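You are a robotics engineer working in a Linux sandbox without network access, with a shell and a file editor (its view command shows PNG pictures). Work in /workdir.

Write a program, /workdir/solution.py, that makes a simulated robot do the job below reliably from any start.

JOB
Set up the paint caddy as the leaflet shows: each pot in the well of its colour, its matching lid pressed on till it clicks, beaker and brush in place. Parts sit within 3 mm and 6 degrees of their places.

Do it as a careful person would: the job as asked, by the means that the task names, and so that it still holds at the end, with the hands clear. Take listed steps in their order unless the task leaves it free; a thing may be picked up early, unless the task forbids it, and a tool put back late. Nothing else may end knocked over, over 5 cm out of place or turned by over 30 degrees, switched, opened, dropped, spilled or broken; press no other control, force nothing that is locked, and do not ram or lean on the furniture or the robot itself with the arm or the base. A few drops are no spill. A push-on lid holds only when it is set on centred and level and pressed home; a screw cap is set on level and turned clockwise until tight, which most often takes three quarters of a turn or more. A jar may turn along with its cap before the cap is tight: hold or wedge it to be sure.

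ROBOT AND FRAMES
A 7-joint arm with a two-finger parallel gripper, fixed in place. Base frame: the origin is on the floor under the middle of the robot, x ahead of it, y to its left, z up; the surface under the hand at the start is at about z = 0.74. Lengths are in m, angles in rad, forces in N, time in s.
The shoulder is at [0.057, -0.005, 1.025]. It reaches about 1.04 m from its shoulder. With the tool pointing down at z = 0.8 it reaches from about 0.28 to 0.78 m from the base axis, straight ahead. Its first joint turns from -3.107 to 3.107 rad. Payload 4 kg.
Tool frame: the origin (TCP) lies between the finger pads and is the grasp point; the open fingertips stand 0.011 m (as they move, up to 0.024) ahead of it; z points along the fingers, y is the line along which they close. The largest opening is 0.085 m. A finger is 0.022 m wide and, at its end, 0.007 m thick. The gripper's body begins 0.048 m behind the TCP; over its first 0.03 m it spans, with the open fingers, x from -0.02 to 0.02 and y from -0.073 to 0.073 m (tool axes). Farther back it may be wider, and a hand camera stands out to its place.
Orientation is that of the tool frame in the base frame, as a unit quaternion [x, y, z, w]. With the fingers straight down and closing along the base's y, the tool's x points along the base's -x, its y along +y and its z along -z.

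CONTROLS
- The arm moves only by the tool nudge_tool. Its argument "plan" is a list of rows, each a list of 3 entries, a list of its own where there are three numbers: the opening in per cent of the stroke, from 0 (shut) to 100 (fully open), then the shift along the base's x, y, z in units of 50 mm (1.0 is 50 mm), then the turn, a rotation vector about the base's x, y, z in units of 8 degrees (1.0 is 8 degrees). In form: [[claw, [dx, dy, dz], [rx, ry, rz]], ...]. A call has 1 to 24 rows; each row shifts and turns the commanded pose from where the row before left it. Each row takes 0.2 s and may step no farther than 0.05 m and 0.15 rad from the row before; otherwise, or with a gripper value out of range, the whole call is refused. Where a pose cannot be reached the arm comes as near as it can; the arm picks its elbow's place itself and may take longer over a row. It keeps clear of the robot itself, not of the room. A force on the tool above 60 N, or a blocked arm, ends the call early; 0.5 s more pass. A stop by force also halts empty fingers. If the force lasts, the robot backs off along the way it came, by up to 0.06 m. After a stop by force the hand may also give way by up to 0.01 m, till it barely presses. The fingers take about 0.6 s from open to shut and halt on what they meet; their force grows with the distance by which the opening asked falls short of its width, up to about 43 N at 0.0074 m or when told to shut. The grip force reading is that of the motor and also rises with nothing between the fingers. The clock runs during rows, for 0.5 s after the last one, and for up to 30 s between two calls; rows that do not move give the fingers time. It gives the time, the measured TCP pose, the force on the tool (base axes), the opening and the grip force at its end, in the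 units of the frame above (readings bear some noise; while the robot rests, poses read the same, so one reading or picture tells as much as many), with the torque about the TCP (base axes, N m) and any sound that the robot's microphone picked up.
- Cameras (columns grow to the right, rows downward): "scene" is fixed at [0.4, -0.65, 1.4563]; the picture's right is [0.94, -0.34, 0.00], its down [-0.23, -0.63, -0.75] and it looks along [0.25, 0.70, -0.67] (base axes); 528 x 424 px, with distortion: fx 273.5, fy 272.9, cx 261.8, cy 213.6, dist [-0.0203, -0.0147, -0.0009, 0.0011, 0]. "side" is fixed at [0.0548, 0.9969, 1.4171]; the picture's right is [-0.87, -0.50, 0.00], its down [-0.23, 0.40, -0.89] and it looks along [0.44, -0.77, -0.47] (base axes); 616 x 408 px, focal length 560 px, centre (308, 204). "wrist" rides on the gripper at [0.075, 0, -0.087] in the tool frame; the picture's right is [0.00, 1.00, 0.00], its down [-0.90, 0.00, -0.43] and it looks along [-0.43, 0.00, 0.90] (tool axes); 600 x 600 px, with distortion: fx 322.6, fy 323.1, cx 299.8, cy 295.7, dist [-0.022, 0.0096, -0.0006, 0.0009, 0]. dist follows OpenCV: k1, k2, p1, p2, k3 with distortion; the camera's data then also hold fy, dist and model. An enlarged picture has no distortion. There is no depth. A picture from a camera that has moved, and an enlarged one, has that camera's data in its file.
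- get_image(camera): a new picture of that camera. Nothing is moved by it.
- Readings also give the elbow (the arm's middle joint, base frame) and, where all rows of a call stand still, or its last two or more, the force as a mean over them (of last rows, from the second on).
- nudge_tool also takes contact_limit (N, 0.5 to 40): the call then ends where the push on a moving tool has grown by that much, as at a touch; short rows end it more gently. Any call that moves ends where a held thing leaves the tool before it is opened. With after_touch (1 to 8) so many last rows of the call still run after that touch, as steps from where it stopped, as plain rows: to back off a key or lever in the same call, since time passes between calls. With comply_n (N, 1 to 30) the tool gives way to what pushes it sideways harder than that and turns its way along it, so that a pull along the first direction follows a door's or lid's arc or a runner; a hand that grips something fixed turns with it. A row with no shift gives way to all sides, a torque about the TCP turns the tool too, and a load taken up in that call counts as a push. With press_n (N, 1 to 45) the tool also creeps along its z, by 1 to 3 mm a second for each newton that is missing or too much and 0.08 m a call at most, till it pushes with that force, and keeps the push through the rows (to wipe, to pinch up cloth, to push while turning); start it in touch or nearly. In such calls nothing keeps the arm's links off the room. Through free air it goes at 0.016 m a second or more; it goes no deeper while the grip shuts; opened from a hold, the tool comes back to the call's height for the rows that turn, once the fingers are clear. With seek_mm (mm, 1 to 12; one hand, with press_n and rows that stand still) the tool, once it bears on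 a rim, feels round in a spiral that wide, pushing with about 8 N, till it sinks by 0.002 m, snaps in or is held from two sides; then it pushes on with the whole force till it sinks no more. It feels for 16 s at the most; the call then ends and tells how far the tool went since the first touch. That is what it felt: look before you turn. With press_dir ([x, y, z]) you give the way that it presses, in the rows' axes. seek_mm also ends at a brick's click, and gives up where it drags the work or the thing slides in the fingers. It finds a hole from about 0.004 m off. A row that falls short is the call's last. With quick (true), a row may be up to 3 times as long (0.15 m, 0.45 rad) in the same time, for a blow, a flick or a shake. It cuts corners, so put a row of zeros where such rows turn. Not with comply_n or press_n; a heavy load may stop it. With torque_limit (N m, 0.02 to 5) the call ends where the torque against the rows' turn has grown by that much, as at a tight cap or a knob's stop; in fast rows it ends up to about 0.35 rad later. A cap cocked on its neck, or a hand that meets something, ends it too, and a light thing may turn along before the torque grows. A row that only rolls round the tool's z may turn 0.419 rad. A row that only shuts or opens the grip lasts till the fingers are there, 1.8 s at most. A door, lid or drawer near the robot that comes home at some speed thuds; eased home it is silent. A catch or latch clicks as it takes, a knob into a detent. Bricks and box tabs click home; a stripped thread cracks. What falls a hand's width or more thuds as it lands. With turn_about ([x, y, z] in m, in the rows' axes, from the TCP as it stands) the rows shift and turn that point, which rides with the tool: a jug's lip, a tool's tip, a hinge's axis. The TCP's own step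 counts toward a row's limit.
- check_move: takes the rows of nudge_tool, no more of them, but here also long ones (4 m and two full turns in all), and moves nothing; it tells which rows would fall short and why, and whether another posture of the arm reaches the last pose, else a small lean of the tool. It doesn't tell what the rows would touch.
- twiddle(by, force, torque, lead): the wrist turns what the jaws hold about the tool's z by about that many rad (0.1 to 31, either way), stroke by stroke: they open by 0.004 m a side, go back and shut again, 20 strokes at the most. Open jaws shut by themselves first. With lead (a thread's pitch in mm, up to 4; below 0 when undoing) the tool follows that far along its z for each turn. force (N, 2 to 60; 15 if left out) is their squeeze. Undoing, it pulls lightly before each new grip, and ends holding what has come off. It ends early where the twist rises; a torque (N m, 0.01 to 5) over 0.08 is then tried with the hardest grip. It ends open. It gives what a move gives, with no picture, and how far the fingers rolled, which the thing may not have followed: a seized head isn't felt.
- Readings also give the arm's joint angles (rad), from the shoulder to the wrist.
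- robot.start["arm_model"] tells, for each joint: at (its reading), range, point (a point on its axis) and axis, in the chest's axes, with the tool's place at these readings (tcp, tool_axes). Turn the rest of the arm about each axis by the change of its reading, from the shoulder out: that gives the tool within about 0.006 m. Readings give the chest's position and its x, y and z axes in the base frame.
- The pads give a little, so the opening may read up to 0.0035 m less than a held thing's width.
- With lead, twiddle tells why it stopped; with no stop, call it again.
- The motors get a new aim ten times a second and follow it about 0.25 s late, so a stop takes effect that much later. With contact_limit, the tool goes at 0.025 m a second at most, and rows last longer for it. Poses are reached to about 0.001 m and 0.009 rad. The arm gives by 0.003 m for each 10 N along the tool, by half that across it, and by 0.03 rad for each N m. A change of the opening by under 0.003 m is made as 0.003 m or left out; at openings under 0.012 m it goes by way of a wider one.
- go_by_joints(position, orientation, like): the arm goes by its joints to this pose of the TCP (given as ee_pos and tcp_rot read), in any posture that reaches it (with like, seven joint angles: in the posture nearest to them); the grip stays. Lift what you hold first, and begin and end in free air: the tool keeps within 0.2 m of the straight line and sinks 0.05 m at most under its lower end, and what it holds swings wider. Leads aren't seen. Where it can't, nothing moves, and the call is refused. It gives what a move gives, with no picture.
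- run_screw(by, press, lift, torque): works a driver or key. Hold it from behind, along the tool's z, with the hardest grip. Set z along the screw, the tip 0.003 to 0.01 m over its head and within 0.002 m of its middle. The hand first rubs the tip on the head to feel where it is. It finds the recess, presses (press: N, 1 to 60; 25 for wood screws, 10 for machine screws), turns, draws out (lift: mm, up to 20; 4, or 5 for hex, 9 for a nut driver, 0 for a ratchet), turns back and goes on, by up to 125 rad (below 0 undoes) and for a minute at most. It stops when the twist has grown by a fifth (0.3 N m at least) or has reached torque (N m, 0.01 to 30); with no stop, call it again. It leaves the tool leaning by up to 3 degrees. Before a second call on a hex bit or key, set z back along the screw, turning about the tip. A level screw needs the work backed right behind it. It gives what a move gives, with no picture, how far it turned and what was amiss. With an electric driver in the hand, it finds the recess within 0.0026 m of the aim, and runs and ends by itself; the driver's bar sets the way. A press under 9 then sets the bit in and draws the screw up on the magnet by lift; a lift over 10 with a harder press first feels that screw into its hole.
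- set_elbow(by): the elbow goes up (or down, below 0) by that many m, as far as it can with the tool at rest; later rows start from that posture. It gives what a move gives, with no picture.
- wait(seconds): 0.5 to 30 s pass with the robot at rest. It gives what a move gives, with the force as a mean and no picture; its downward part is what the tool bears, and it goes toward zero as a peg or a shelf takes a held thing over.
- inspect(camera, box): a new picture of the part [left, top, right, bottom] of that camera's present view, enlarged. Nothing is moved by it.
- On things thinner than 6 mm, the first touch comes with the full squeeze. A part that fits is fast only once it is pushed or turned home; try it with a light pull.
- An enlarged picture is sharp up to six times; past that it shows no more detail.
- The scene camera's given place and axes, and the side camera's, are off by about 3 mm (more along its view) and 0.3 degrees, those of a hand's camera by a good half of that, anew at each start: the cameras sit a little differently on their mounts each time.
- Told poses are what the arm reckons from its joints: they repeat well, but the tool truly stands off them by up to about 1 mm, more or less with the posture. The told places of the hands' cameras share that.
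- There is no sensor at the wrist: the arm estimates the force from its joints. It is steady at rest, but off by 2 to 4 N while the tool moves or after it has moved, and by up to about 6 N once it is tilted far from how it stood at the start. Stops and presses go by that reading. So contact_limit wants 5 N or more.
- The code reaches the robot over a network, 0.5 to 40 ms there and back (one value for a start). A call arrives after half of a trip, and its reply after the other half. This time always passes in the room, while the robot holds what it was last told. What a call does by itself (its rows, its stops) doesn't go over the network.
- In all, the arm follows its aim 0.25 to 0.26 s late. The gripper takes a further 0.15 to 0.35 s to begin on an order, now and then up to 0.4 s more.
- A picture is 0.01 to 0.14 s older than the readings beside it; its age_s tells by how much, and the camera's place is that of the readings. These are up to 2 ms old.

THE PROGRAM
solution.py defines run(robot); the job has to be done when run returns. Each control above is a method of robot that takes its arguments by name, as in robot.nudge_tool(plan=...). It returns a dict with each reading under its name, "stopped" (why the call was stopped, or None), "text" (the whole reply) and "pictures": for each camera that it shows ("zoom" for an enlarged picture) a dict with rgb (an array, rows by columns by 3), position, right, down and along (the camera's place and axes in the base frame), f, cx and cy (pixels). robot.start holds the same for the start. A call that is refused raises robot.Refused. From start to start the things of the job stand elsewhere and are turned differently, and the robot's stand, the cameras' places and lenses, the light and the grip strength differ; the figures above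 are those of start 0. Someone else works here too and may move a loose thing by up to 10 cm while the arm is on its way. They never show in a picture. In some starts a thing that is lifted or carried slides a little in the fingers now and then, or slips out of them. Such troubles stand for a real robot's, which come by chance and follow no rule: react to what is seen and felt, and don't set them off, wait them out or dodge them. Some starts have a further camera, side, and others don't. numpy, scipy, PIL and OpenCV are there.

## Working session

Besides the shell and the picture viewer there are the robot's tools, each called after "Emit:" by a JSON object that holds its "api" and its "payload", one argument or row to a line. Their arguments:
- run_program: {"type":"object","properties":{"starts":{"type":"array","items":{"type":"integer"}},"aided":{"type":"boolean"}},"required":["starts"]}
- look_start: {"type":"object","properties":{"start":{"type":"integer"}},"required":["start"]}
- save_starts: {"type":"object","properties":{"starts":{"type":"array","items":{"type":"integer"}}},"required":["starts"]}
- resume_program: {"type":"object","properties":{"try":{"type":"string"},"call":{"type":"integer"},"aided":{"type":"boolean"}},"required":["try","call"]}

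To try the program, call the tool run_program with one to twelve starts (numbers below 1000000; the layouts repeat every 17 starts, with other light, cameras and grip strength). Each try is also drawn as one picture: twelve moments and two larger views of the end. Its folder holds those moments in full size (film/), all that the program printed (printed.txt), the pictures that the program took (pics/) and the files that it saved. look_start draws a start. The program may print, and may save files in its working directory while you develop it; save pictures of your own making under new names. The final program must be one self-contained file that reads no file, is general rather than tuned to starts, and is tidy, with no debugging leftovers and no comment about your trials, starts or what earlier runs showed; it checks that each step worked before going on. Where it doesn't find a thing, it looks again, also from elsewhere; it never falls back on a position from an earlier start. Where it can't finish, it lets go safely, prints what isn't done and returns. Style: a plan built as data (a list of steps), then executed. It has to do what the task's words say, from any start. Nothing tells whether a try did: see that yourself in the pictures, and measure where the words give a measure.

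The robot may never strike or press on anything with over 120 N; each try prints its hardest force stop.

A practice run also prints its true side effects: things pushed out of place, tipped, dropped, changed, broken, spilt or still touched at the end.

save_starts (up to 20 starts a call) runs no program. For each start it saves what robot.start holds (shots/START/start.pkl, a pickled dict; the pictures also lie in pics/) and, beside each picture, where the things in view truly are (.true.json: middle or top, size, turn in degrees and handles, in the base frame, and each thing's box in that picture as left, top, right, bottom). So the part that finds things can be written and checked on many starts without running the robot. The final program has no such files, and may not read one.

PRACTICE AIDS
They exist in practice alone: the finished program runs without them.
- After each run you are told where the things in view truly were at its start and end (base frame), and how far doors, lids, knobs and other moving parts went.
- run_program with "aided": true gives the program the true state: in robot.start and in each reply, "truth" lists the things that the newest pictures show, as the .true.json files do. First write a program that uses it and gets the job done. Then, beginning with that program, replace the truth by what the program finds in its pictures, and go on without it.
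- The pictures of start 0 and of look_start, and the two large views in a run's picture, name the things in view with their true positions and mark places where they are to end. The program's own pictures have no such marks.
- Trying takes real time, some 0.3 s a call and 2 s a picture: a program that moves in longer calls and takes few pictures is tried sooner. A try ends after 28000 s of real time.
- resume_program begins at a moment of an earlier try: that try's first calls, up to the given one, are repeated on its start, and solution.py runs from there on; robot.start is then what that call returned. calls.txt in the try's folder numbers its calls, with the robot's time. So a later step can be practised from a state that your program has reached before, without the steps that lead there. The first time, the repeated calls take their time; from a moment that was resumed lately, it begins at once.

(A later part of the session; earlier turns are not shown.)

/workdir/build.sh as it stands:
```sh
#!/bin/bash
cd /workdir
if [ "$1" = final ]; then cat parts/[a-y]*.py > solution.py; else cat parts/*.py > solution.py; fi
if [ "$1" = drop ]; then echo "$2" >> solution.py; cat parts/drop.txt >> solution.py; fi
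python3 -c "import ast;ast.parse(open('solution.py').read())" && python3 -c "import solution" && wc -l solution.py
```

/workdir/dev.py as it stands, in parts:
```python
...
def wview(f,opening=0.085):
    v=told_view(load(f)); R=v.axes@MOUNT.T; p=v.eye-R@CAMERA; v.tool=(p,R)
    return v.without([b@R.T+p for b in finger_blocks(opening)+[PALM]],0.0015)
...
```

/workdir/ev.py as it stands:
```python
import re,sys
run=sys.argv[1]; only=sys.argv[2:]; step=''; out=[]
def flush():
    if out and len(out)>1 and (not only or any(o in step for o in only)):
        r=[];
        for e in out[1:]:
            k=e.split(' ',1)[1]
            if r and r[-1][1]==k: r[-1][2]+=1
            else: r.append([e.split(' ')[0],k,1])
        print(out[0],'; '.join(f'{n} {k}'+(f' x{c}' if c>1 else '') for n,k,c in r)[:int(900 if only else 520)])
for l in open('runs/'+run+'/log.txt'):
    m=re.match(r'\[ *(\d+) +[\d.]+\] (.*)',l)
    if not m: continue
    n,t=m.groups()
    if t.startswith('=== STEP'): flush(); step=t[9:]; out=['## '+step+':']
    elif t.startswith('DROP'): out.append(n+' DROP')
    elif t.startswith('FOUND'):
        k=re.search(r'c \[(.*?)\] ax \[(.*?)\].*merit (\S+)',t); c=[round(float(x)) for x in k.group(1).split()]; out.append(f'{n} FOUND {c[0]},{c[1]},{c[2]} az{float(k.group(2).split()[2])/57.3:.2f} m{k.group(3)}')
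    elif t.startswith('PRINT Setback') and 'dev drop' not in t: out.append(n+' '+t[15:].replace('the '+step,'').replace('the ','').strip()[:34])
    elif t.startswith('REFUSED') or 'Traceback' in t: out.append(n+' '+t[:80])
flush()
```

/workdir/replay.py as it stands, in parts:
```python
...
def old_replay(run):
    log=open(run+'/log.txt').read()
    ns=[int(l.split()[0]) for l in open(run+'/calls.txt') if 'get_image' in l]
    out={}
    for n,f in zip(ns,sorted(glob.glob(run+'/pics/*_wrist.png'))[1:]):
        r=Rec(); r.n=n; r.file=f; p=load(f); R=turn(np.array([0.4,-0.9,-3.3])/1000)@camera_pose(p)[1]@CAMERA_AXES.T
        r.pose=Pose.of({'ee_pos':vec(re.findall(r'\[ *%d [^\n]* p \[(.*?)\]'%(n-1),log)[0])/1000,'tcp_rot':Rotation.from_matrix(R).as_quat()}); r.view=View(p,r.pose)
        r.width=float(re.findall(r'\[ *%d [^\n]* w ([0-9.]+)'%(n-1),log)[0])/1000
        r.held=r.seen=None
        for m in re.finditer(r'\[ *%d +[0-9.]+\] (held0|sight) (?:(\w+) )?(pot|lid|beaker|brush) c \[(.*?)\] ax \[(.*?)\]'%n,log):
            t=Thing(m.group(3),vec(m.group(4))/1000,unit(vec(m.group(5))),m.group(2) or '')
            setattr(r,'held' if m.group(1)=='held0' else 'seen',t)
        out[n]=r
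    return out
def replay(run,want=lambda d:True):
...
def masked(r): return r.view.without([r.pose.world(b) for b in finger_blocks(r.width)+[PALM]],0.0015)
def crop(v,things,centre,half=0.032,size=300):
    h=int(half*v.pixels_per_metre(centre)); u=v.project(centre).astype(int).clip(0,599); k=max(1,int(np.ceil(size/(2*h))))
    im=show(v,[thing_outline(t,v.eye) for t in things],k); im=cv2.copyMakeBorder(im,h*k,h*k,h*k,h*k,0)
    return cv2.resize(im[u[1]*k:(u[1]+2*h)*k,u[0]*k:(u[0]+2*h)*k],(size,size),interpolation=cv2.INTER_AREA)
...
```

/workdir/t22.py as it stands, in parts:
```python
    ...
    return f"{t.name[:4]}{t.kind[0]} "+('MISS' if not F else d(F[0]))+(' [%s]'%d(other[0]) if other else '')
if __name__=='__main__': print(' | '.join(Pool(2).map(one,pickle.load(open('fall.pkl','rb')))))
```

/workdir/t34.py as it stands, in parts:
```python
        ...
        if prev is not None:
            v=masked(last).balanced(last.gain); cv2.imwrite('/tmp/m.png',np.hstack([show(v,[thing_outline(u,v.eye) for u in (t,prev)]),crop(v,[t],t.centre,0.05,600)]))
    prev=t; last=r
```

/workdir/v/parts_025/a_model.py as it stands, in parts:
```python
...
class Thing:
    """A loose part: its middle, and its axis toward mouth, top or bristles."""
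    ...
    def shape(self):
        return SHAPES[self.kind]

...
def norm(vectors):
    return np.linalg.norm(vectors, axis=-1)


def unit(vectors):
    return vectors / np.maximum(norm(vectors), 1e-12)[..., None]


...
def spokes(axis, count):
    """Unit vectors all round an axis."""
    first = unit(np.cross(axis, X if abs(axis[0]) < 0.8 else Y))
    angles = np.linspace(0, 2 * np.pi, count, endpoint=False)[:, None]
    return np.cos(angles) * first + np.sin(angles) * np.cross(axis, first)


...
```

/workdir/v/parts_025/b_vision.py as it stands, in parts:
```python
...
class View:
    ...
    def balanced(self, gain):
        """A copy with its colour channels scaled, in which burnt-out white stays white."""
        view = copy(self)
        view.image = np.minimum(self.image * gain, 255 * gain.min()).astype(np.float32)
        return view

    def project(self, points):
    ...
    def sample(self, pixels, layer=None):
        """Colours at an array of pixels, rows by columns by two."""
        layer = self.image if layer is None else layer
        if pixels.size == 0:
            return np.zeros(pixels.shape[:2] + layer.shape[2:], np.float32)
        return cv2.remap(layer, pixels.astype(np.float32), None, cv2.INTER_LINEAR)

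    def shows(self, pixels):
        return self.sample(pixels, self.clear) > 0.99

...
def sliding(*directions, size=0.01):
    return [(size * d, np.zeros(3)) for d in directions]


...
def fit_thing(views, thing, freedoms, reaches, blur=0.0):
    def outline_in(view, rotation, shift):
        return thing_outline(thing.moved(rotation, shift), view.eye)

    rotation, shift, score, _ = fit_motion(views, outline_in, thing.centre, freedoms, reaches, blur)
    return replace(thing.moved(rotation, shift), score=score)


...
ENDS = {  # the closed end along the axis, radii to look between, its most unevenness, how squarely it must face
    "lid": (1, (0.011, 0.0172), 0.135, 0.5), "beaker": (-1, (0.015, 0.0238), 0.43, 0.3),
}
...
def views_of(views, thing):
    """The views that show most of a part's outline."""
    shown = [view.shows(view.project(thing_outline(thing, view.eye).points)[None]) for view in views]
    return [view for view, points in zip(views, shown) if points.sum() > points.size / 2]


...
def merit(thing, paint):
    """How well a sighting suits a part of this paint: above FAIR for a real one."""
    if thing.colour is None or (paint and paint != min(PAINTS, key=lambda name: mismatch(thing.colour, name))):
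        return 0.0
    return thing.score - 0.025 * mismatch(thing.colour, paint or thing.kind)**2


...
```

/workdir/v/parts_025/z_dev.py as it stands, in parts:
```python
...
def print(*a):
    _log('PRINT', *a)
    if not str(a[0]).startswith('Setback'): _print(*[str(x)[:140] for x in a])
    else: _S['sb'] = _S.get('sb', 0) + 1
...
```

Emit:
{"api": "run_program", "payload": {
  "starts": [1301,1302,1303,1304,1305,1306,1307,1308,1309,1310,1311,1312]
}}

```text
start 1301: the program ran to its end; ended at 520 s after 373 calls; force stops 0; side effects: none; picture: runs/025_start1301/film.png
truly, at the start (base frame, m): paint caddy middle [0.565, 0.1, 0.764], turned -90.0 degrees; turmeric paint pot middle [0.571, 0.293, 0.763], turned 54.0 degrees; paprika paint pot middle [0.437, 0.224, 0.763], turned 10.0 degrees; cinnamon paint pot middle [0.666, 0.532, 0.763], turned -64.0 degrees; spinach paint pot middle [0.731, 0.119, 0.763], turned 39.0 degrees; beetroot paint pot middle [0.388, 0.43, 0.763], turned -94.0 degrees; charcoal paint pot middle [0.69, 0.204, 0.763], turned 176.0 degrees; water beaker middle [0.43, -0.081, 0.771], turned -174.0 degrees; chubby paintbrush middle [0.426, 0.324, 0.747], turned 148.0 degrees; turmeric pot lid middle [0.448, -0.203, 0.747], turned -103.0 degrees; paprika pot lid middle [0.621, -0.086, 0.747], turned 70.0 degrees; cinnamon pot lid middle [0.509, -0.324, 0.747], turned -111.0 degrees; spinach pot lid middle [0.714, -0.136, 0.747], turned -178.0 degrees; beetroot pot lid middle [0.359, 0.09, 0.747], turned -147.0 degrees; charcoal pot lid middle [0.51, -0.109, 0.747], turned 67.0 degrees
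truly, at the end (base frame, m): paint caddy middle [0.565, 0.1, 0.764], turned -90.0 degrees; turmeric paint pot middle [0.616, 0.199, 0.777], turned 51.0 degrees; paprika paint pot middle [0.616, 0.135, 0.777], turned 23.0 degrees; cinnamon paint pot middle [0.615, 0.071, 0.777], turned -170.0 degrees; spinach paint pot middle [0.548, 0.198, 0.777], turned 17.0 degrees; beetroot paint pot middle [0.549, 0.136, 0.777], turned -101.0 degrees; charcoal paint pot middle [0.549, 0.072, 0.777], turned -164.0 degrees; water beaker middle [0.582, 0.005, 0.785], turned -131.0 degrees; chubby paintbrush middle [0.494, 0.1, 0.784], turned -90.0 degrees; turmeric pot lid middle [0.616, 0.199, 0.798], turned -26.0 degrees; paprika pot lid middle [0.616, 0.135, 0.798], turned 168.0 degrees; cinnamon pot lid middle [0.615, 0.071, 0.798], turned 33.0 degrees; spinach pot lid middle [0.548, 0.198, 0.798], turned -71.0 degrees; beetroot pot lid middle [0.549, 0.136, 0.798], turned -119.0 degrees; charcoal pot lid middle [0.549, 0.072, 0.798], turned 117.0 degrees; leaflet middle [0.886, 0.059, 0.873], turned -94.0 degrees
Setback: the cinnamon lid needs another grip
Setback: the cinnamon lid needs another grip
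The caddy is set up.

start 1302: the program ran to its end; ended at 511 s after 360 calls; force stops 0; side effects: none; picture: runs/025_start1302/film.png
truly, at the start (base frame, m): paint caddy middle [0.614, 0.019, 0.764], turned -90.0 degrees; turmeric paint pot middle [0.614, 0.366, 0.763], turned -174.0 degrees; paprika paint pot middle [0.769, 0.048, 0.763], turned 90.0 degrees; cinnamon paint pot middle [0.775, 0.132, 0.763], turned 58.0 degrees; spinach paint pot middle [0.537, 0.245, 0.763], turned -163.0 degrees; beetroot paint pot middle [0.638, 0.212, 0.763], turned 6.0 degrees; charcoal paint pot middle [0.73, 0.381, 0.763], turned -50.0 degrees; water beaker middle [0.761, -0.048, 0.771], turned 163.0 degrees; chubby paintbrush middle [0.587, 0.48, 0.747], turned 159.0 degrees; turmeric pot lid middle [0.629, -0.302, 0.747], turned 145.0 degrees; paprika pot lid middle [0.726, -0.398, 0.747], turned 140.0 degrees; cinnamon pot lid middle [0.512, -0.404, 0.747], turned -61.0 degrees; spinach pot lid middle [0.435, 0.036, 0.747], turned 171.0 degrees; beetroot pot lid middle [0.443, -0.159, 0.747], turned 157.0 degrees; charcoal pot lid middle [0.693, -0.228, 0.747], turned -115.0 degrees
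truly, at the end (base frame, m): paint caddy middle [0.614, 0.019, 0.764], turned -90.0 degrees; turmeric paint pot middle [0.665, 0.118, 0.777], turned 164.0 degrees; paprika paint pot middle [0.664, 0.054, 0.777], turned -28.0 degrees; cinnamon paint pot middle [0.665, -0.01, 0.777], turned -13.0 degrees; spinach paint pot middle [0.598, 0.118, 0.777], turned -177.0 degrees; beetroot paint pot middle [0.599, 0.054, 0.777], turned -11.0 degrees; charcoal paint pot middle [0.598, -0.009, 0.777], turned -37.0 degrees; water beaker middle [0.63, -0.076, 0.785], turned 145.0 degrees; chubby paintbrush middle [0.542, 0.019, 0.784], turned -90.0 degrees; turmeric pot lid middle [0.665, 0.118, 0.798], turned -146.0 degrees; paprika pot lid middle [0.664, 0.054, 0.798], turned 139.0 degrees; cinnamon pot lid middle [0.665, -0.01, 0.798], turned 25.0 degrees; spinach pot lid middle [0.598, 0.118, 0.798], turned -152.0 degrees; beetroot pot lid middle [0.599, 0.054, 0.798], turned -130.0 degrees; charcoal pot lid middle [0.598, -0.009, 0.798], turned -50.0 degrees; leaflet middle [0.93, -0.061, 0.873], turned -92.0 degrees
Setback: the arm was stopped in row 4: the held thing left the tool; the commanded pose is now the measured one
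Setback: the beetroot pot needs another grip
Setback: the arm was stopped in row 4: the held thing left the tool; the commanded pose is now the measured one
The caddy is set up.

start 1303: the program ran to its end; ended at 446 s after 334 calls; force stops 0; side effects: none; picture: runs/025_start1303/film.png
truly, at the start (base frame, m): paint caddy middle [0.577, 0.009, 0.764], turned -86.0 degrees; turmeric paint pot middle [0.72, 0.052, 0.763], turned 36.0 degrees; paprika paint pot middle [0.482, 0.341, 0.763], turned -56.0 degrees; cinnamon paint pot middle [0.671, 0.212, 0.763], turned -22.0 degrees; spinach paint pot middle [0.492, 0.257, 0.763], turned -70.0 degrees; beetroot paint pot middle [0.464, 0.452, 0.763], turned -139.0 degrees; charcoal paint pot middle [0.403, 0.171, 0.763], turned 102.0 degrees; water beaker middle [0.399, 0.019, 0.771], turned -31.0 degrees; chubby paintbrush middle [0.651, 0.496, 0.747], turned 87.0 degrees; turmeric pot lid middle [0.546, -0.462, 0.747], turned -37.0 degrees; paprika pot lid middle [0.414, -0.319, 0.747], turned 14.0 degrees; cinnamon pot lid middle [0.623, -0.273, 0.747], turned -26.0 degrees; spinach pot lid middle [0.742, -0.155, 0.747], turned 145.0 degrees; beetroot pot lid middle [0.327, -0.156, 0.747], turned 0.0 degrees; charcoal pot lid middle [0.616, -0.188, 0.747], turned 55.0 degrees
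truly, at the end (base frame, m): paint caddy middle [0.577, 0.009, 0.764], turned -86.0 degrees; turmeric paint pot middle [0.62, 0.112, 0.777], turned 43.0 degrees; paprika paint pot middle [0.624, 0.047, 0.777], turned -47.0 degrees; cinnamon paint pot middle [0.63, -0.017, 0.777], turned -88.0 degrees; spinach paint pot middle [0.552, 0.106, 0.777], turned -89.0 degrees; beetroot paint pot middle [0.559, 0.043, 0.777], turned -137.0 degrees; charcoal paint pot middle [0.562, -0.021, 0.777], turned 29.0 degrees; water beaker middle [0.601, -0.085, 0.785], turned -84.0 degrees; chubby paintbrush middle [0.505, 0.004, 0.784], turned -86.0 degrees; turmeric pot lid middle [0.62, 0.112, 0.798], turned 53.0 degrees; paprika pot lid middle [0.624, 0.047, 0.798], turned 102.0 degrees; cinnamon pot lid middle [0.63, -0.017, 0.798], turned -46.0 degrees; spinach pot lid middle [0.552, 0.106, 0.798], turned -101.0 degrees; beetroot pot lid middle [0.559, 0.043, 0.798], turned 80.0 degrees; charcoal pot lid middle [0.562, -0.021, 0.798], turned 28.0 degrees; leaflet middle [0.917, 0.017, 0.873], turned -93.0 degrees
The caddy is set up.

start 1304: the program ran to its end; ended at 437 s after 317 calls; force stops 0; side effects: none; picture: runs/025_start1304/film.png
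truly, at the start (base frame, m): paint caddy middle [0.383, -0.07, 0.764], turned 5.0 degrees; turmeric paint pot middle [0.527, 0.08, 0.763], turned 45.0 degrees; paprika paint pot middle [0.785, 0.179, 0.763], turned -48.0 degrees; cinnamon paint pot middle [0.711, 0.339, 0.763], turned 10.0 degrees; spinach paint pot middle [0.676, -0.034, 0.763], turned -23.0 degrees; beetroot paint pot middle [0.39, 0.327, 0.763], turned 66.0 degrees; charcoal paint pot middle [0.337, 0.154, 0.763], turned 105.0 degrees; water beaker middle [0.643, -0.118, 0.771], turned 118.0 degrees; chubby paintbrush middle [0.595, 0.217, 0.747], turned -69.0 degrees; turmeric pot lid middle [0.562, -0.231, 0.747], turned -50.0 degrees; paprika pot lid middle [0.642, -0.362, 0.747], turned 95.0 degrees; cinnamon pot lid middle [0.385, -0.228, 0.747], turned -97.0 degrees; spinach pot lid middle [0.682, -0.436, 0.747], turned 113.0 degrees; beetroot pot lid middle [0.724, -0.169, 0.747], turned -51.0 degrees; charcoal pot lid middle [0.476, -0.405, 0.747], turned -173.0 degrees
truly, at the end (base frame, m): paint caddy middle [0.383, -0.07, 0.764], turned 5.0 degrees; turmeric paint pot middle [0.28, -0.03, 0.777], turned 29.0 degrees; paprika paint pot middle [0.343, -0.024, 0.777], turned 174.0 degrees; cinnamon paint pot middle [0.407, -0.018, 0.777], turned -141.0 degrees; spinach paint pot middle [0.287, -0.095, 0.777], turned -88.0 degrees; beetroot paint pot middle [0.349, -0.09, 0.777], turned -11.0 degrees; charcoal paint pot middle [0.413, -0.083, 0.777], turned 34.0 degrees; water beaker middle [0.476, -0.045, 0.785], turned 124.0 degrees; chubby paintbrush middle [0.391, -0.142, 0.784], turned 5.0 degrees; turmeric pot lid middle [0.28, -0.03, 0.798], turned -61.0 degrees; paprika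 pot lid middle [0.343, -0.024, 0.798], turned 93.0 degrees; cinnamon pot lid middle [0.407, -0.018, 0.798], turned -96.0 degrees; spinach pot lid middle [0.287, -0.095, 0.798], turned 21.0 degrees; beetroot pot lid middle [0.349, -0.09, 0.798], turned -69.0 degrees; charcoal pot lid middle [0.413, -0.083, 0.798], turned -172.0 degrees
The caddy is set up.

start 1305: the program ran to its end; ended at 488 s after 350 calls; force stops 0; side effects: none; picture: runs/025_start1305/film.png
truly, at the start (base frame, m): paint caddy middle [0.565, 0.016, 0.764], turned -90.0 degrees; turmeric paint pot middle [0.62, 0.211, 0.763], turned -7.0 degrees; paprika paint pot middle [0.337, 0.2, 0.763], turned -136.0 degrees; cinnamon paint pot middle [0.503, 0.383, 0.763], turned 142.0 degrees; spinach paint pot middle [0.422, 0.108, 0.763], turned 173.0 degrees; beetroot paint pot middle [0.403, 0.201, 0.763], turned 99.0 degrees; charcoal paint pot middle [0.748, 0.419, 0.763], turned -103.0 degrees; water beaker middle [0.728, 0.118, 0.771], turned 127.0 degrees; chubby paintbrush middle [0.741, 0.269, 0.747], turned 130.0 degrees; turmeric pot lid middle [0.702, -0.328, 0.747], turned -31.0 degrees; paprika pot lid middle [0.525, -0.192, 0.747], turned 169.0 degrees; cinnamon pot lid middle [0.734, -0.156, 0.747], turned -28.0 degrees; spinach pot lid middle [0.584, -0.408, 0.747], turned -21.0 degrees; beetroot pot lid middle [0.635, -0.234, 0.747], turned -136.0 degrees; charcoal pot lid middle [0.705, -0.06, 0.747], turned -160.0 degrees
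truly, at the end (base frame, m): paint caddy middle [0.565, 0.016, 0.764], turned -90.0 degrees; turmeric paint pot middle [0.615, 0.115, 0.777], turned -17.0 degrees; paprika paint pot middle [0.616, 0.052, 0.777], turned -121.0 degrees; cinnamon paint pot middle [0.617, -0.012, 0.777], turned 56.0 degrees; spinach paint pot middle [0.55, 0.116, 0.777], turned 170.0 degrees; beetroot paint pot middle [0.548, 0.051, 0.777], turned 120.0 degrees; charcoal paint pot middle [0.549, -0.013, 0.777], turned -46.0 degrees; water beaker middle [0.583, -0.078, 0.785], turned 49.0 degrees; chubby paintbrush middle [0.494, 0.016, 0.784], turned -90.0 degrees; turmeric pot lid middle [0.615, 0.115, 0.798], turned 37.0 degrees; paprika pot lid middle [0.616, 0.052, 0.798], turned -118.0 degrees; cinnamon pot lid middle [0.617, -0.012, 0.798], turned -76.0 degrees; spinach pot lid middle [0.55, 0.116, 0.798], turned 59.0 degrees; beetroot pot lid middle [0.548, 0.051, 0.798], turned -148.0 degrees; charcoal pot lid middle [0.549, -0.013, 0.798], turned 159.0 degrees; leaflet middle [0.899, -0.041, 0.873], turned -86.0 degrees
Setback: the beetroot lid needs another grip
Setback: the beetroot lid needs another grip
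The caddy is set up.

start 1306: the program ran to its end; ended at 429 s after 320 calls; force stops 0; side effects: none; picture: runs/025_start1306/film.png
truly, at the start (base frame, m): paint caddy middle [0.565, -0.05, 0.764], turned -90.0 degrees; turmeric paint pot middle [0.701, 0.029, 0.763], turned -107.0 degrees; paprika paint pot middle [0.694, -0.112, 0.763], turned -91.0 degrees; cinnamon paint pot middle [0.61, 0.157, 0.763], turned 22.0 degrees; spinach paint pot middle [0.618, 0.243, 0.763], turned -147.0 degrees; beetroot paint pot middle [0.724, 0.184, 0.763], turned 176.0 degrees; charcoal paint pot middle [0.678, 0.397, 0.763], turned -118.0 degrees; water beaker middle [0.738, -0.364, 0.771], turned 53.0 degrees; chubby paintbrush middle [0.405, 0.266, 0.747], turned 161.0 degrees; turmeric pot lid middle [0.578, -0.501, 0.747], turned -70.0 degrees; paprika pot lid middle [0.517, -0.433, 0.747], turned -83.0 degrees; cinnamon pot lid middle [0.416, -0.014, 0.747], turned 86.0 degrees; spinach pot lid middle [0.717, -0.177, 0.747], turned -145.0 degrees; beetroot pot lid middle [0.524, -0.348, 0.747], turned -106.0 degrees; charcoal pot lid middle [0.489, -0.251, 0.747], turned 37.0 degrees
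truly, at the end (base frame, m): paint caddy middle [0.565, -0.05, 0.764], turned -90.0 degrees; turmeric paint pot middle [0.615, 0.048, 0.777], turned -104.0 degrees; paprika paint pot middle [0.616, -0.015, 0.777], turned -127.0 degrees; cinnamon paint pot middle [0.615, -0.079, 0.777], turned -47.0 degrees; spinach paint pot middle [0.55, 0.049, 0.777], turned -153.0 degrees; beetroot paint pot middle [0.549, -0.016, 0.777], turned -22.0 degrees; charcoal paint pot middle [0.549, -0.079, 0.777], turned -98.0 degrees; water beaker middle [0.582, -0.145, 0.785], turned 6.0 degrees; chubby paintbrush middle [0.493, -0.05, 0.784], turned -90.0 degrees; turmeric pot lid middle [0.615, 0.048, 0.798], turned 25.0 degrees; paprika pot lid middle [0.616, -0.015, 0.798], turned -86.0 degrees; cinnamon pot lid middle [0.615, -0.079, 0.798], turned 35.0 degrees; spinach pot lid middle [0.55, 0.049, 0.798], turned -169.0 degrees; beetroot pot lid middle [0.549, -0.016, 0.798], turned -116.0 degrees; charcoal pot lid middle [0.549, -0.079, 0.798], turned 13.0 degrees; leaflet middle [0.892, 0.022, 0.873], turned -83.0 degrees
The caddy is set up.

start 1307: the program ran to its end; ended at 417 s after 330 calls; force stops 0; side effects: none; picture: runs/025_start1307/film.png
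truly, at the start (base frame, m): paint caddy middle [0.482, -0.447, 0.764], turned -33.0 degrees; turmeric paint pot middle [0.532, -0.119, 0.763], turned 6.0 degrees; paprika paint pot middle [0.416, -0.244, 0.763], turned -131.0 degrees; cinnamon paint pot middle [0.682, -0.371, 0.763], turned 10.0 degrees; spinach paint pot middle [0.512, -0.234, 0.763], turned 154.0 degrees; beetroot paint pot middle [0.664, -0.288, 0.763], turned 96.0 degrees; charcoal paint pot middle [0.774, -0.174, 0.763], turned 49.0 degrees; water beaker middle [0.286, -0.653, 0.771], turned -18.0 degrees; chubby paintbrush middle [0.825, -0.338, 0.747], turned 31.0 degrees; turmeric pot lid middle [0.149, -0.481, 0.747], turned 128.0 degrees; paprika pot lid middle [0.314, -0.733, 0.747], turned 58.0 degrees; cinnamon pot lid middle [0.262, -0.501, 0.747], turned -180.0 degrees; spinach pot lid middle [0.312, -0.554, 0.747], turned -58.0 degrees; beetroot pot lid middle [0.136, -0.58, 0.747], turned -145.0 degrees; charcoal pot lid middle [0.41, -0.606, 0.747], turned 39.0 degrees
truly, at the end (base frame, m): paint caddy middle [0.482, -0.447, 0.764], turned -33.0 degrees; turmeric paint pot middle [0.425, -0.352, 0.777], turned -24.0 degrees; paprika paint pot middle [0.48, -0.387, 0.777], turned -138.0 degrees; cinnamon paint pot middle [0.534, -0.422, 0.777], turned 0.0 degrees; spinach paint pot middle [0.391, -0.408, 0.777], turned 101.0 degrees; beetroot paint pot middle [0.444, -0.442, 0.777], turned 43.0 degrees; charcoal paint pot middle [0.498, -0.477, 0.777], turned 61.0 degrees; water beaker middle [0.571, -0.485, 0.785], turned 9.0 degrees; chubby paintbrush middle [0.443, -0.507, 0.784], turned -33.0 degrees; turmeric pot lid middle [0.425, -0.352, 0.798], turned 134.0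 degrees; paprika pot lid middle [0.48, -0.387, 0.798], turned 132.0 degrees; cinnamon pot lid middle [0.534, -0.422, 0.798], turned 177.0 degrees; spinach pot lid middle [0.391, -0.408, 0.798], turned -72.0 degrees; beetroot pot lid middle [0.444, -0.442, 0.798], turned -156.0 degrees; charcoal pot lid middle [0.498, -0.477, 0.798], turned 22.0 degrees; leaflet middle [0.721, -0.686, 0.873], turned -124.0 degrees
Setback: the beetroot lid isn't where it was seen
The caddy is set up.

start 1308: the program ran to its end; ended at 413 s after 314 calls; force stops 0; side effects: none; picture: runs/025_start1308/film.png
truly, at the start (base frame, m): paint caddy middle [0.565, -0.1, 0.764], turned -90.0 degrees; turmeric paint pot middle [0.477, 0.169, 0.763], turned -107.0 degrees; paprika paint pot middle [0.428, -0.077, 0.763], turned 28.0 degrees; cinnamon paint pot middle [0.329, 0.185, 0.763], turned -92.0 degrees; spinach paint pot middle [0.513, 0.284, 0.763], turned 32.0 degrees; beetroot paint pot middle [0.377, 0.09, 0.763], turned 49.0 degrees; charcoal paint pot middle [0.71, 0.12, 0.763], turned 86.0 degrees; water beaker middle [0.379, -0.421, 0.771], turned 57.0 degrees; chubby paintbrush middle [0.76, 0.205, 0.747], turned 165.0 degrees; turmeric pot lid middle [0.557, -0.34, 0.747], turned 84.0 degrees; paprika pot lid middle [0.454, -0.514, 0.747], turned -87.0 degrees; cinnamon pot lid middle [0.543, -0.421, 0.747], turned 112.0 degrees; spinach pot lid middle [0.698, -0.185, 0.747], turned 41.0 degrees; beetroot pot lid middle [0.358, -0.241, 0.747], turned -118.0 degrees; charcoal pot lid middle [0.624, -0.374, 0.747], turned 27.0 degrees
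truly, at the end (base frame, m): paint caddy middle [0.565, -0.1, 0.764], turned -90.0 degrees; turmeric paint pot middle [0.615, 0.0, 0.777], turned -129.0 degrees; paprika paint pot middle [0.614, -0.066, 0.777], turned -12.0 degrees; cinnamon paint pot middle [0.615, -0.129, 0.777], turned -168.0 degrees; spinach paint pot middle [0.548, 0.0, 0.777], turned 6.0 degrees; beetroot paint pot middle [0.549, -0.066, 0.777], turned -4.0 degrees; charcoal paint pot middle [0.55, -0.129, 0.777], turned 31.0 degrees; water beaker middle [0.583, -0.196, 0.785], turned 44.0 degrees; chubby paintbrush middle [0.494, -0.101, 0.784], turned -90.0 degrees; turmeric pot lid middle [0.615, 0.0, 0.798], turned 164.0 degrees; paprika pot lid middle [0.614, -0.066, 0.798], turned -87.0 degrees; cinnamon pot lid middle [0.615, -0.129, 0.798], turned 111.0 degrees; spinach pot lid middle [0.548, 0.0, 0.798], turned 101.0 degrees; beetroot pot lid middle [0.549, -0.066, 0.798], turned -131.0 degrees; charcoal pot lid middle [0.55, -0.129, 0.798], turned 16.0 degrees; leaflet middle [0.883, -0.07, 0.873], turned -98.0 degrees
The caddy is set up.

start 1309: the program ran to its end; ended at 429 s after 326 calls; force stops 0; side effects: none; picture: runs/025_start1309/film.png
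truly, at the start (base frame, m): paint caddy middle [0.655, 0.029, 0.764], turned 4.0 degrees; turmeric paint pot middle [0.826, 0.257, 0.763], turned -22.0 degrees; paprika paint pot middle [0.454, 0.08, 0.763], turned 21.0 degrees; cinnamon paint pot middle [0.576, 0.218, 0.763], turned -68.0 degrees; spinach paint pot middle [0.577, 0.294, 0.763], turned 24.0 degrees; beetroot paint pot middle [0.388, 0.282, 0.763], turned -164.0 degrees; charcoal paint pot middle [0.655, 0.351, 0.763], turned -145.0 degrees; water beaker middle [0.541, -0.232, 0.771], turned 85.0 degrees; chubby paintbrush middle [0.691, 0.195, 0.747], turned 153.0 degrees; turmeric pot lid middle [0.635, -0.347, 0.747], turned 6.0 degrees; paprika pot lid middle [0.613, -0.163, 0.747], turned -97.0 degrees; cinnamon pot lid middle [0.458, -0.039, 0.747], turned -163.0 degrees; spinach pot lid middle [0.715, -0.181, 0.747], turned -176.0 degrees; beetroot pot lid middle [0.752, -0.289, 0.747], turned -71.0 degrees; charcoal pot lid middle [0.495, -0.384, 0.747], turned 132.0 degrees
truly, at the end (base frame, m): paint caddy middle [0.655, 0.029, 0.764], turned 4.0 degrees; turmeric paint pot middle [0.552, 0.072, 0.777], turned -93.0 degrees; paprika paint pot middle [0.617, 0.077, 0.777], turned 18.0 degrees; cinnamon paint pot middle [0.681, 0.082, 0.777], turned -89.0 degrees; spinach paint pot middle [0.557, 0.007, 0.777], turned 40.0 degrees; beetroot paint pot middle [0.622, 0.011, 0.777], turned -159.0 degrees; charcoal paint pot middle [0.686, 0.016, 0.777], turned -129.0 degrees; water beaker middle [0.749, 0.054, 0.785], turned 160.0 degrees; chubby paintbrush middle [0.661, -0.042, 0.784], turned 4.0 degrees; turmeric pot lid middle [0.552, 0.072, 0.798], turned 90.0 degrees; paprika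 pot lid middle [0.617, 0.077, 0.798], turned -43.0 degrees; cinnamon pot lid middle [0.681, 0.082, 0.798], turned -122.0 degrees; spinach pot lid middle [0.557, 0.007, 0.798], turned -115.0 degrees; beetroot pot lid middle [0.622, 0.011, 0.798], turned -2.0 degrees; charcoal pot lid middle [0.686, 0.016, 0.798], turned -147.0 degrees; leaflet middle [0.965, -0.034, 0.873], turned -90.0 degrees
The caddy is set up.

start 1310: the program ran to its end; ended at 434 s after 330 calls; force stops 0; side effects: none; picture: runs/025_start1310/film.png
truly, at the start (base frame, m): paint caddy middle [0.352, -0.318, 0.764], turned 130.0 degrees; turmeric paint pot middle [0.804, -0.194, 0.763], turned 90.0 degrees; paprika paint pot middle [0.625, -0.251, 0.763], turned 131.0 degrees; cinnamon paint pot middle [0.744, -0.143, 0.763], turned 39.0 degrees; spinach paint pot middle [0.755, -0.011, 0.763], turned 92.0 degrees; beetroot paint pot middle [0.713, -0.231, 0.763], turned 29.0 degrees; charcoal paint pot middle [0.687, -0.359, 0.763], turned 108.0 degrees; water beaker middle [0.182, -0.674, 0.771], turned 40.0 degrees; chubby paintbrush middle [0.445, -0.11, 0.747], turned -167.0 degrees; turmeric pot lid middle [0.226, -0.57, 0.747], turned -82.0 degrees; paprika pot lid middle [0.316, -0.558, 0.747], turned 16.0 degrees; cinnamon pot lid middle [0.615, -0.392, 0.747], turned 92.0 degrees; spinach pot lid middle [0.439, -0.562, 0.747], turned -55.0 degrees; beetroot pot lid middle [0.125, -0.42, 0.747], turned -145.0 degrees; charcoal pot lid middle [0.272, -0.482, 0.747], turned -60.0 degrees
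truly, at the end (base frame, m): paint caddy middle [0.352, -0.318, 0.764], turned 130.0 degrees; turmeric paint pot middle [0.377, -0.427, 0.777], turned -9.0 degrees; paprika paint pot middle [0.336, -0.376, 0.777], turned 101.0 degrees; cinnamon paint pot middle [0.295, -0.327, 0.777], turned -49.0 degrees; spinach paint pot middle [0.427, -0.384, 0.777], turned 92.0 degrees; beetroot paint pot middle [0.387, -0.334, 0.777], turned -43.0 degrees; charcoal paint pot middle [0.346, -0.285, 0.777], turned 50.0 degrees; water beaker middle [0.279, -0.255, 0.785], turned 71.0 degrees; chubby paintbrush middle [0.409, -0.273, 0.784], turned 130.0 degrees; turmeric pot lid middle [0.377, -0.427, 0.798], turned -63.0 degrees; paprika pot lid middle [0.336, -0.376, 0.798], turned 71.0 degrees; cinnamon pot lid middle [0.295, -0.327, 0.798], turned 74.0 degrees; spinach pot lid middle [0.427, -0.384, 0.798], turned -16.0 degrees; beetroot pot lid middle [0.387, -0.334, 0.798], turned -155.0 degrees; charcoal pot lid middle [0.346, -0.285, 0.798], turned -77.0 degrees
The caddy is set up.

start 1311: the program ran to its end; ended at 497 s after 360 calls; force stops 0; side effects: none; picture: runs/025_start1311/film.png
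truly, at the start (base frame, m): paint caddy middle [0.434, -0.489, 0.764], turned 54.0 degrees; turmeric paint pot middle [0.633, -0.378, 0.763], turned 64.0 degrees; paprika paint pot middle [0.348, -0.356, 0.763], turned -21.0 degrees; cinnamon paint pot middle [0.643, -0.162, 0.763], turned -57.0 degrees; spinach paint pot middle [0.447, -0.157, 0.763], turned 130.0 degrees; beetroot paint pot middle [0.531, -0.129, 0.763], turned 46.0 degrees; charcoal paint pot middle [0.586, -0.231, 0.763], turned 31.0 degrees; water beaker middle [0.266, -0.423, 0.771], turned -38.0 degrees; chubby paintbrush middle [0.786, -0.11, 0.747], turned -147.0 degrees; turmeric pot lid middle [0.395, -0.301, 0.747], turned 120.0 degrees; paprika pot lid middle [0.292, -0.661, 0.747], turned -1.0 degrees; cinnamon pot lid middle [0.329, -0.729, 0.747], turned 72.0 degrees; spinach pot lid middle [0.081, -0.435, 0.747], turned -132.0 degrees; beetroot pot lid middle [0.075, -0.626, 0.747], turned 172.0 degrees; charcoal pot lid middle [0.194, -0.392, 0.747], turned 8.0 degrees
truly, at the end (base frame, m): paint caddy middle [0.434, -0.489, 0.764], turned 54.0 degrees; turmeric paint pot middle [0.335, -0.541, 0.777], turned 36.0 degrees; paprika paint pot middle [0.374, -0.489, 0.777], turned -56.0 degrees; cinnamon paint pot middle [0.41, -0.436, 0.777], turned -121.0 degrees; spinach paint pot middle [0.389, -0.58, 0.777], turned 89.0 degrees; beetroot paint pot middle [0.427, -0.528, 0.777], turned 93.0 degrees; charcoal paint pot middle [0.464, -0.476, 0.777], turned -25.0 degrees; water beaker middle [0.476, -0.403, 0.785], turned -33.0 degrees; chubby paintbrush middle [0.492, -0.532, 0.784], turned 53.0 degrees; turmeric pot lid middle [0.335, -0.541, 0.798], turned 85.0 degrees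; paprika pot lid middle [0.374, -0.489, 0.798], turned -17.0 degrees; cinnamon pot lid middle [0.41, -0.436, 0.798], turned 31.0 degrees; spinach pot lid middle [0.389, -0.58, 0.798], turned -120.0 degrees; beetroot pot lid middle [0.427, -0.528, 0.798], turned 174.0 degrees; charcoal pot lid middle [0.464, -0.476, 0.798], turned -16.0 degrees; leaflet middle [0.755, -0.562, 0.873], turned -149.0 degrees
Setback: the arm was stopped in row 4: the held thing left the tool; the commanded pose is now the measured one
Setback: the arm was stopped in row 4: the held thing left the tool; the commanded pose is now the measured one
Setback: the beetroot pot needs another grip
The caddy is set up.

start 1312: the program ran to its end; ended at 453 s after 337 calls; force stops 0; side effects: none; picture: runs/025_start1312/film.png
truly, at the start (base frame, m): paint caddy middle [0.495, 0.053, 0.764], turned -168.0 degrees; turmeric paint pot middle [0.738, 0.435, 0.763], turned 58.0 degrees; paprika paint pot middle [0.695, 0.234, 0.763], turned 10.0 degrees; cinnamon paint pot middle [0.639, 0.438, 0.763], turned -106.0 degrees; spinach paint pot middle [0.491, 0.213, 0.763], turned 27.0 degrees; beetroot paint pot middle [0.526, 0.282, 0.763], turned -97.0 degrees; charcoal paint pot middle [0.731, 0.168, 0.763], turned 154.0 degrees; water beaker middle [0.74, -0.107, 0.771], turned 99.0 degrees; chubby paintbrush middle [0.412, 0.44, 0.747], turned -145.0 degrees; turmeric pot lid middle [0.747, -0.021, 0.747], turned 15.0 degrees; paprika pot lid middle [0.521, -0.281, 0.747], turned -135.0 degrees; cinnamon pot lid middle [0.689, 0.095, 0.747], turned 63.0 degrees; spinach pot lid middle [0.666, -0.117, 0.747], turned 58.0 degrees; beetroot pot lid middle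 [0.41, -0.099, 0.747], turned 89.0 degrees; charcoal pot lid middle [0.568, -0.127, 0.747], turned -60.0 degrees
truly, at the end (base frame, m): paint caddy middle [0.495, 0.053, 0.764], turned -168.0 degrees; turmeric paint pot middle [0.601, 0.024, 0.777], turned 110.0 degrees; paprika paint pot middle [0.54, 0.011, 0.777], turned -8.0 degrees; cinnamon paint pot middle [0.476, -0.002, 0.777], turned -83.0 degrees; spinach paint pot middle [0.588, 0.088, 0.777], turned -34.0 degrees; beetroot paint pot middle [0.525, 0.076, 0.777], turned -163.0 degrees; charcoal paint pot middle [0.462, 0.063, 0.777], turned 120.0 degrees; water beaker middle [0.406, 0.017, 0.785], turned 6.0 degrees; chubby paintbrush middle [0.481, 0.124, 0.784], turned -168.0 degrees; turmeric pot lid middle [0.601, 0.024, 0.798], turned 110.0 degrees; paprika pot lid middle [0.54, 0.011, 0.798], turned -132.0 degrees; cinnamon pot lid middle [0.476, -0.002, 0.798], turned 22.0 degrees; spinach pot lid middle [0.588, 0.088, 0.798], turned 130.0 degrees; beetroot pot lid middle [0.525, 0.076, 0.798], turned -171.0 degrees; charcoal pot lid middle [0.462, 0.063, 0.798], turned 8.0 degrees
Setback: the turmeric pot isn't where it was seen
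The caddy is set up.
```

```bash
cd /workdir; cp solution.py v/final_025.py; ./build.sh
```

```text
1999 solution.py
```

Emit:
{"api": "run_program", "payload": {
  "starts": [1301,1305]
}}

```text
start 1301: the program ran to its end; ended at 499 s after 359 calls; force stops 0; side effects: none; picture: runs/026_start1301/film.png
truly, at the start (base frame, m): paint caddy middle [0.565, 0.1, 0.764], turned -90.0 degrees; turmeric paint pot middle [0.571, 0.293, 0.763], turned 54.0 degrees; paprika paint pot middle [0.437, 0.224, 0.763], turned 10.0 degrees; cinnamon paint pot middle [0.666, 0.532, 0.763], turned -64.0 degrees; spinach paint pot middle [0.731, 0.119, 0.763], turned 39.0 degrees; beetroot paint pot middle [0.388, 0.43, 0.763], turned -94.0 degrees; charcoal paint pot middle [0.69, 0.204, 0.763], turned 176.0 degrees; water beaker middle [0.43, -0.081, 0.771], turned -174.0 degrees; chubby paintbrush middle [0.426, 0.324, 0.747], turned 148.0 degrees; turmeric pot lid middle [0.448, -0.203, 0.747], turned -103.0 degrees; paprika pot lid middle [0.621, -0.086, 0.747], turned 70.0 degrees; cinnamon pot lid middle [0.509, -0.324, 0.747], turned -111.0 degrees; spinach pot lid middle [0.714, -0.136, 0.747], turned -178.0 degrees; beetroot pot lid middle [0.359, 0.09, 0.747], turned -147.0 degrees; charcoal pot lid middle [0.51, -0.109, 0.747], turned 67.0 degrees
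truly, at the end (base frame, m): paint caddy middle [0.565, 0.1, 0.764], turned -90.0 degrees; turmeric paint pot middle [0.614, 0.199, 0.777], turned 43.0 degrees; paprika paint pot middle [0.615, 0.136, 0.777], turned 23.0 degrees; cinnamon paint pot middle [0.615, 0.071, 0.777], turned -171.0 degrees; spinach paint pot middle [0.55, 0.2, 0.777], turned 21.0 degrees; beetroot paint pot middle [0.548, 0.135, 0.777], turned -101.0 degrees; charcoal paint pot middle [0.548, 0.071, 0.777], turned 158.0 degrees; water beaker middle [0.582, 0.004, 0.785], turned 139.0 degrees; chubby paintbrush middle [0.494, 0.1, 0.784], turned -90.0 degrees; turmeric pot lid middle [0.614, 0.199, 0.798], turned -26.0 degrees; paprika pot lid middle [0.615, 0.136, 0.798], turned 171.0 degrees; cinnamon pot lid middle [0.615, 0.071, 0.798], turned -23.0 degrees; spinach pot lid middle [0.55, 0.2, 0.798], turned -86.0 degrees; beetroot pot lid middle [0.548, 0.135, 0.798], turned -119.0 degrees; charcoal pot lid middle [0.548, 0.071, 0.798], turned 28.0 degrees; leaflet middle [0.886, 0.059, 0.873], turned -94.0 degrees
The caddy is set up.
setbacks 1 calls 359 robot time 499 real 797

start 1305: the program ran to its end; ended at 439 s after 328 calls; force stops 0; side effects: none; picture: runs/026_start1305/film.png
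truly, at the start (base frame, m): paint caddy middle [0.565, 0.016, 0.764], turned -90.0 degrees; turmeric paint pot middle [0.62, 0.211, 0.763], turned -7.0 degrees; paprika paint pot middle [0.337, 0.2, 0.763], turned -136.0 degrees; cinnamon paint pot middle [0.503, 0.383, 0.763], turned 142.0 degrees; spinach paint pot middle [0.422, 0.108, 0.763], turned 173.0 degrees; beetroot paint pot middle [0.403, 0.201, 0.763], turned 99.0 degrees; charcoal paint pot middle [0.748, 0.419, 0.763], turned -103.0 degrees; water beaker middle [0.728, 0.118, 0.771], turned 127.0 degrees; chubby paintbrush middle [0.741, 0.269, 0.747], turned 130.0 degrees; turmeric pot lid middle [0.702, -0.328, 0.747], turned -31.0 degrees; paprika pot lid middle [0.525, -0.192, 0.747], turned 169.0 degrees; cinnamon pot lid middle [0.734, -0.156, 0.747], turned -28.0 degrees; spinach pot lid middle [0.584, -0.408, 0.747], turned -21.0 degrees; beetroot pot lid middle [0.635, -0.234, 0.747], turned -136.0 degrees; charcoal pot lid middle [0.705, -0.06, 0.747], turned -160.0 degrees
truly, at the end (base frame, m): paint caddy middle [0.565, 0.016, 0.764], turned -90.0 degrees; turmeric paint pot middle [0.616, 0.115, 0.777], turned -15.0 degrees; paprika paint pot middle [0.616, 0.051, 0.777], turned -118.0 degrees; cinnamon paint pot middle [0.615, -0.012, 0.777], turned 55.0 degrees; spinach paint pot middle [0.548, 0.115, 0.777], turned 170.0 degrees; beetroot paint pot middle [0.55, 0.052, 0.777], turned 120.0 degrees; charcoal paint pot middle [0.55, -0.013, 0.777], turned -90.0 degrees; water beaker middle [0.583, -0.079, 0.785], turned 49.0 degrees; chubby paintbrush middle [0.494, 0.016, 0.784], turned -90.0 degrees; turmeric pot lid middle [0.616, 0.115, 0.798], turned 38.0 degrees;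 paprika pot lid middle [0.616, 0.051, 0.798], turned -118.0 degrees; cinnamon pot lid middle [0.615, -0.012, 0.798], turned -77.0 degrees; spinach pot lid middle [0.548, 0.115, 0.798], turned 144.0 degrees; beetroot pot lid middle [0.55, 0.052, 0.798], turned -63.0 degrees; charcoal pot lid middle [0.55, -0.013, 0.798], turned 159.0 degrees; leaflet middle [0.899, -0.041, 0.873], turned -86.0 degrees
The caddy is set up.
setbacks 1 calls 328 robot time 439 real 696
```

```bash
cd /workdir; export OMP_NUM_THREADS=1; cp v/final_025.py solution.py; for s in 1301 1305; do python3 ev.py 026_start$s; python3 summ.py runs/026_start$s | tail -n +4 | cut -c1-150; done; for s in 1301 1305; do echo; grep -c . runs/025_start$s/calls.txt; ls runs/025_start$s/pics/*wrist.png | wc -l; done; sed -n 170,176p runs/025_start1301/calls.txt | cut -c1-200
```

```text
## turmeric lid: 131 isn't where it was seen; 166 FOUND 449,-203,747 az1.00 m0.71
    131 turmeric lid: sight None
    131 turmeric lid: PRINT Setback: the turmeric lid isn't where it was seen
    131 turmeric lid: SEARCH turmeric lid [0.7 0.2 0.8]
    201 paprika lid slid [ 0.7  0.4 -2.8] 1deg sc 0.74
    258 spinach lid: press False
    359 brush: PRINT The caddy is set up.
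## spinach lid: 205 arm was stopped in row 16: held th; 213 FOUND 626,-144,747 az1.00 m0.62
    47 paprika pot slid [ 0.5 -0.2  5.1] 1deg sc 0.82
    138 turmeric lid slid [ 0.9 -0.2 -1.9] 1deg sc 0.77
    205 spinach lid STOP stopped in row 16: the held thing left the tool; the co
    205 spinach lid: PRINT Setback: the arm was stopped in row 16: the held thing left the tool; t
    206 spinach lid: SEARCH spinach lid [ 0.6 -0.1  0.8]
    328 brush: PRINT The caddy is set up.

373
92

350
90
170 236.3 s nudge_tool
171 237.1 s nudge_tool
172 237.8 s nudge_tool
173 238.5 s nudge_tool
174 239.4 s nudge_tool
175 240.9 s nudge_tool
176 242.1 s nudge_tool
```

```bash
cd /workdir; export OMP_NUM_THREADS=1; cat > t35.py <<'EOF'
from replay import *
ims=[]
def uneven(view,thing):
    closed, radii, un, least_facing = ENDS[thing.kind]
    facing = unit(view.eye - thing.centre) @ thing.axis
    face = thing.centre + np.sign(facing) * thing.shape.length / 2 * thing.axis
    pixels = view.project(face + np.linspace(*radii, 8)[:, None, None] * spokes(thing.axis, 32))
    light = np.log(view.sample(pixels) + 20)[:, view.shows(pixels).all(0)]
    return round(float(facing),2),light.shape[1],round(float(np.median(np.ptp(light, axis=0).mean(-1))),3) if light.shape[1] else None
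if __name__=='__main__':
  for run,c,paint in (('runs/025_start1301',[.509,-.324,.7468],'cinnamon'),('runs/025_start1305',[.635,-.234,.7468],'beetroot')):
    t=Thing('lid',np.array(c),paint=paint); k=0
    for f in sorted(glob.glob(run+'/pics/*_wrist.png'),key=lambda f:int(os.path.basename(f).split('_')[0]))[10:]:
        v=wview(f,0.054)
        if norm(v.eye-t.centre)<0.27 and views_of([v],t) and k<6:
            e=fit_thing([v],t,sliding(X,Y),(0.004,0.002,0.001),blur=0.0009)
            if e.score<0.3: continue
            k+=1; print(os.path.basename(f),round(float(norm(v.eye-t.centre)),2),np.round(1000*e.centre),round(float(e.score),2),uneven(v,e)); ims.append(crop(v,[e],e.centre,0.035,230))
  R=replay('runs/026_start1301',lambda d:20<d['n']<135); prev=None; last=None
  for n,r in R.items():
    t=r.scene.loose.get('turmeric lid')
    if t is not None and prev is not None and norm(t.centre-prev.centre)>0.004:
        print(n,r.step,np.round(1000*t.centre),t.score,t.colour,merit(t,t.paint),last.n,last.step)
        v=masked(last).balanced(last.gain); ims.append(crop(v,[t],t.centre,0.05,230))
    prev=t; last=r
  while len(ims)%6: ims.append(np.zeros_like(ims[0]))
  cv2.imwrite('/tmp/m.png',np.vstack([np.hstack(ims[k:k+6]) for k in range(0,len(ims),6)]))
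EOF
python3 t35.py
```

```text
155_wrist.png 0.21 [ 509. -321.  747.] 0.79 (0.91, 32, 0.03)
158_wrist.png 0.16 [ 509. -321.  747.] 0.78 (0.83, 15, 0.057)
218_wrist.png 0.21 [ 509. -321.  747.] 0.87 (0.47, 32, 0.029)
220_wrist.png 0.16 [ 509. -320.  747.] 0.78 (0.37, 32, 0.033)
181_wrist.png 0.19 [ 635. -232.  747.] 0.68 (0.98, 27, 0.038)
183_wrist.png 0.14 [ 636. -232.  747.] 0.88 (0.95, 11, 0.052)
257_wrist.png 0.21 [ 638. -234.  747.] 0.84 (0.47, 32, 0.038)
259_wrist.png 0.16 [ 638. -233.  747.] 0.91 (0.36, 32, 0.047)
79 spinach pot [673. 219. 747.] 0.9766691 [121.7178 108.0731  86.2587] 0.6499332400401778 77 spinach pot
```

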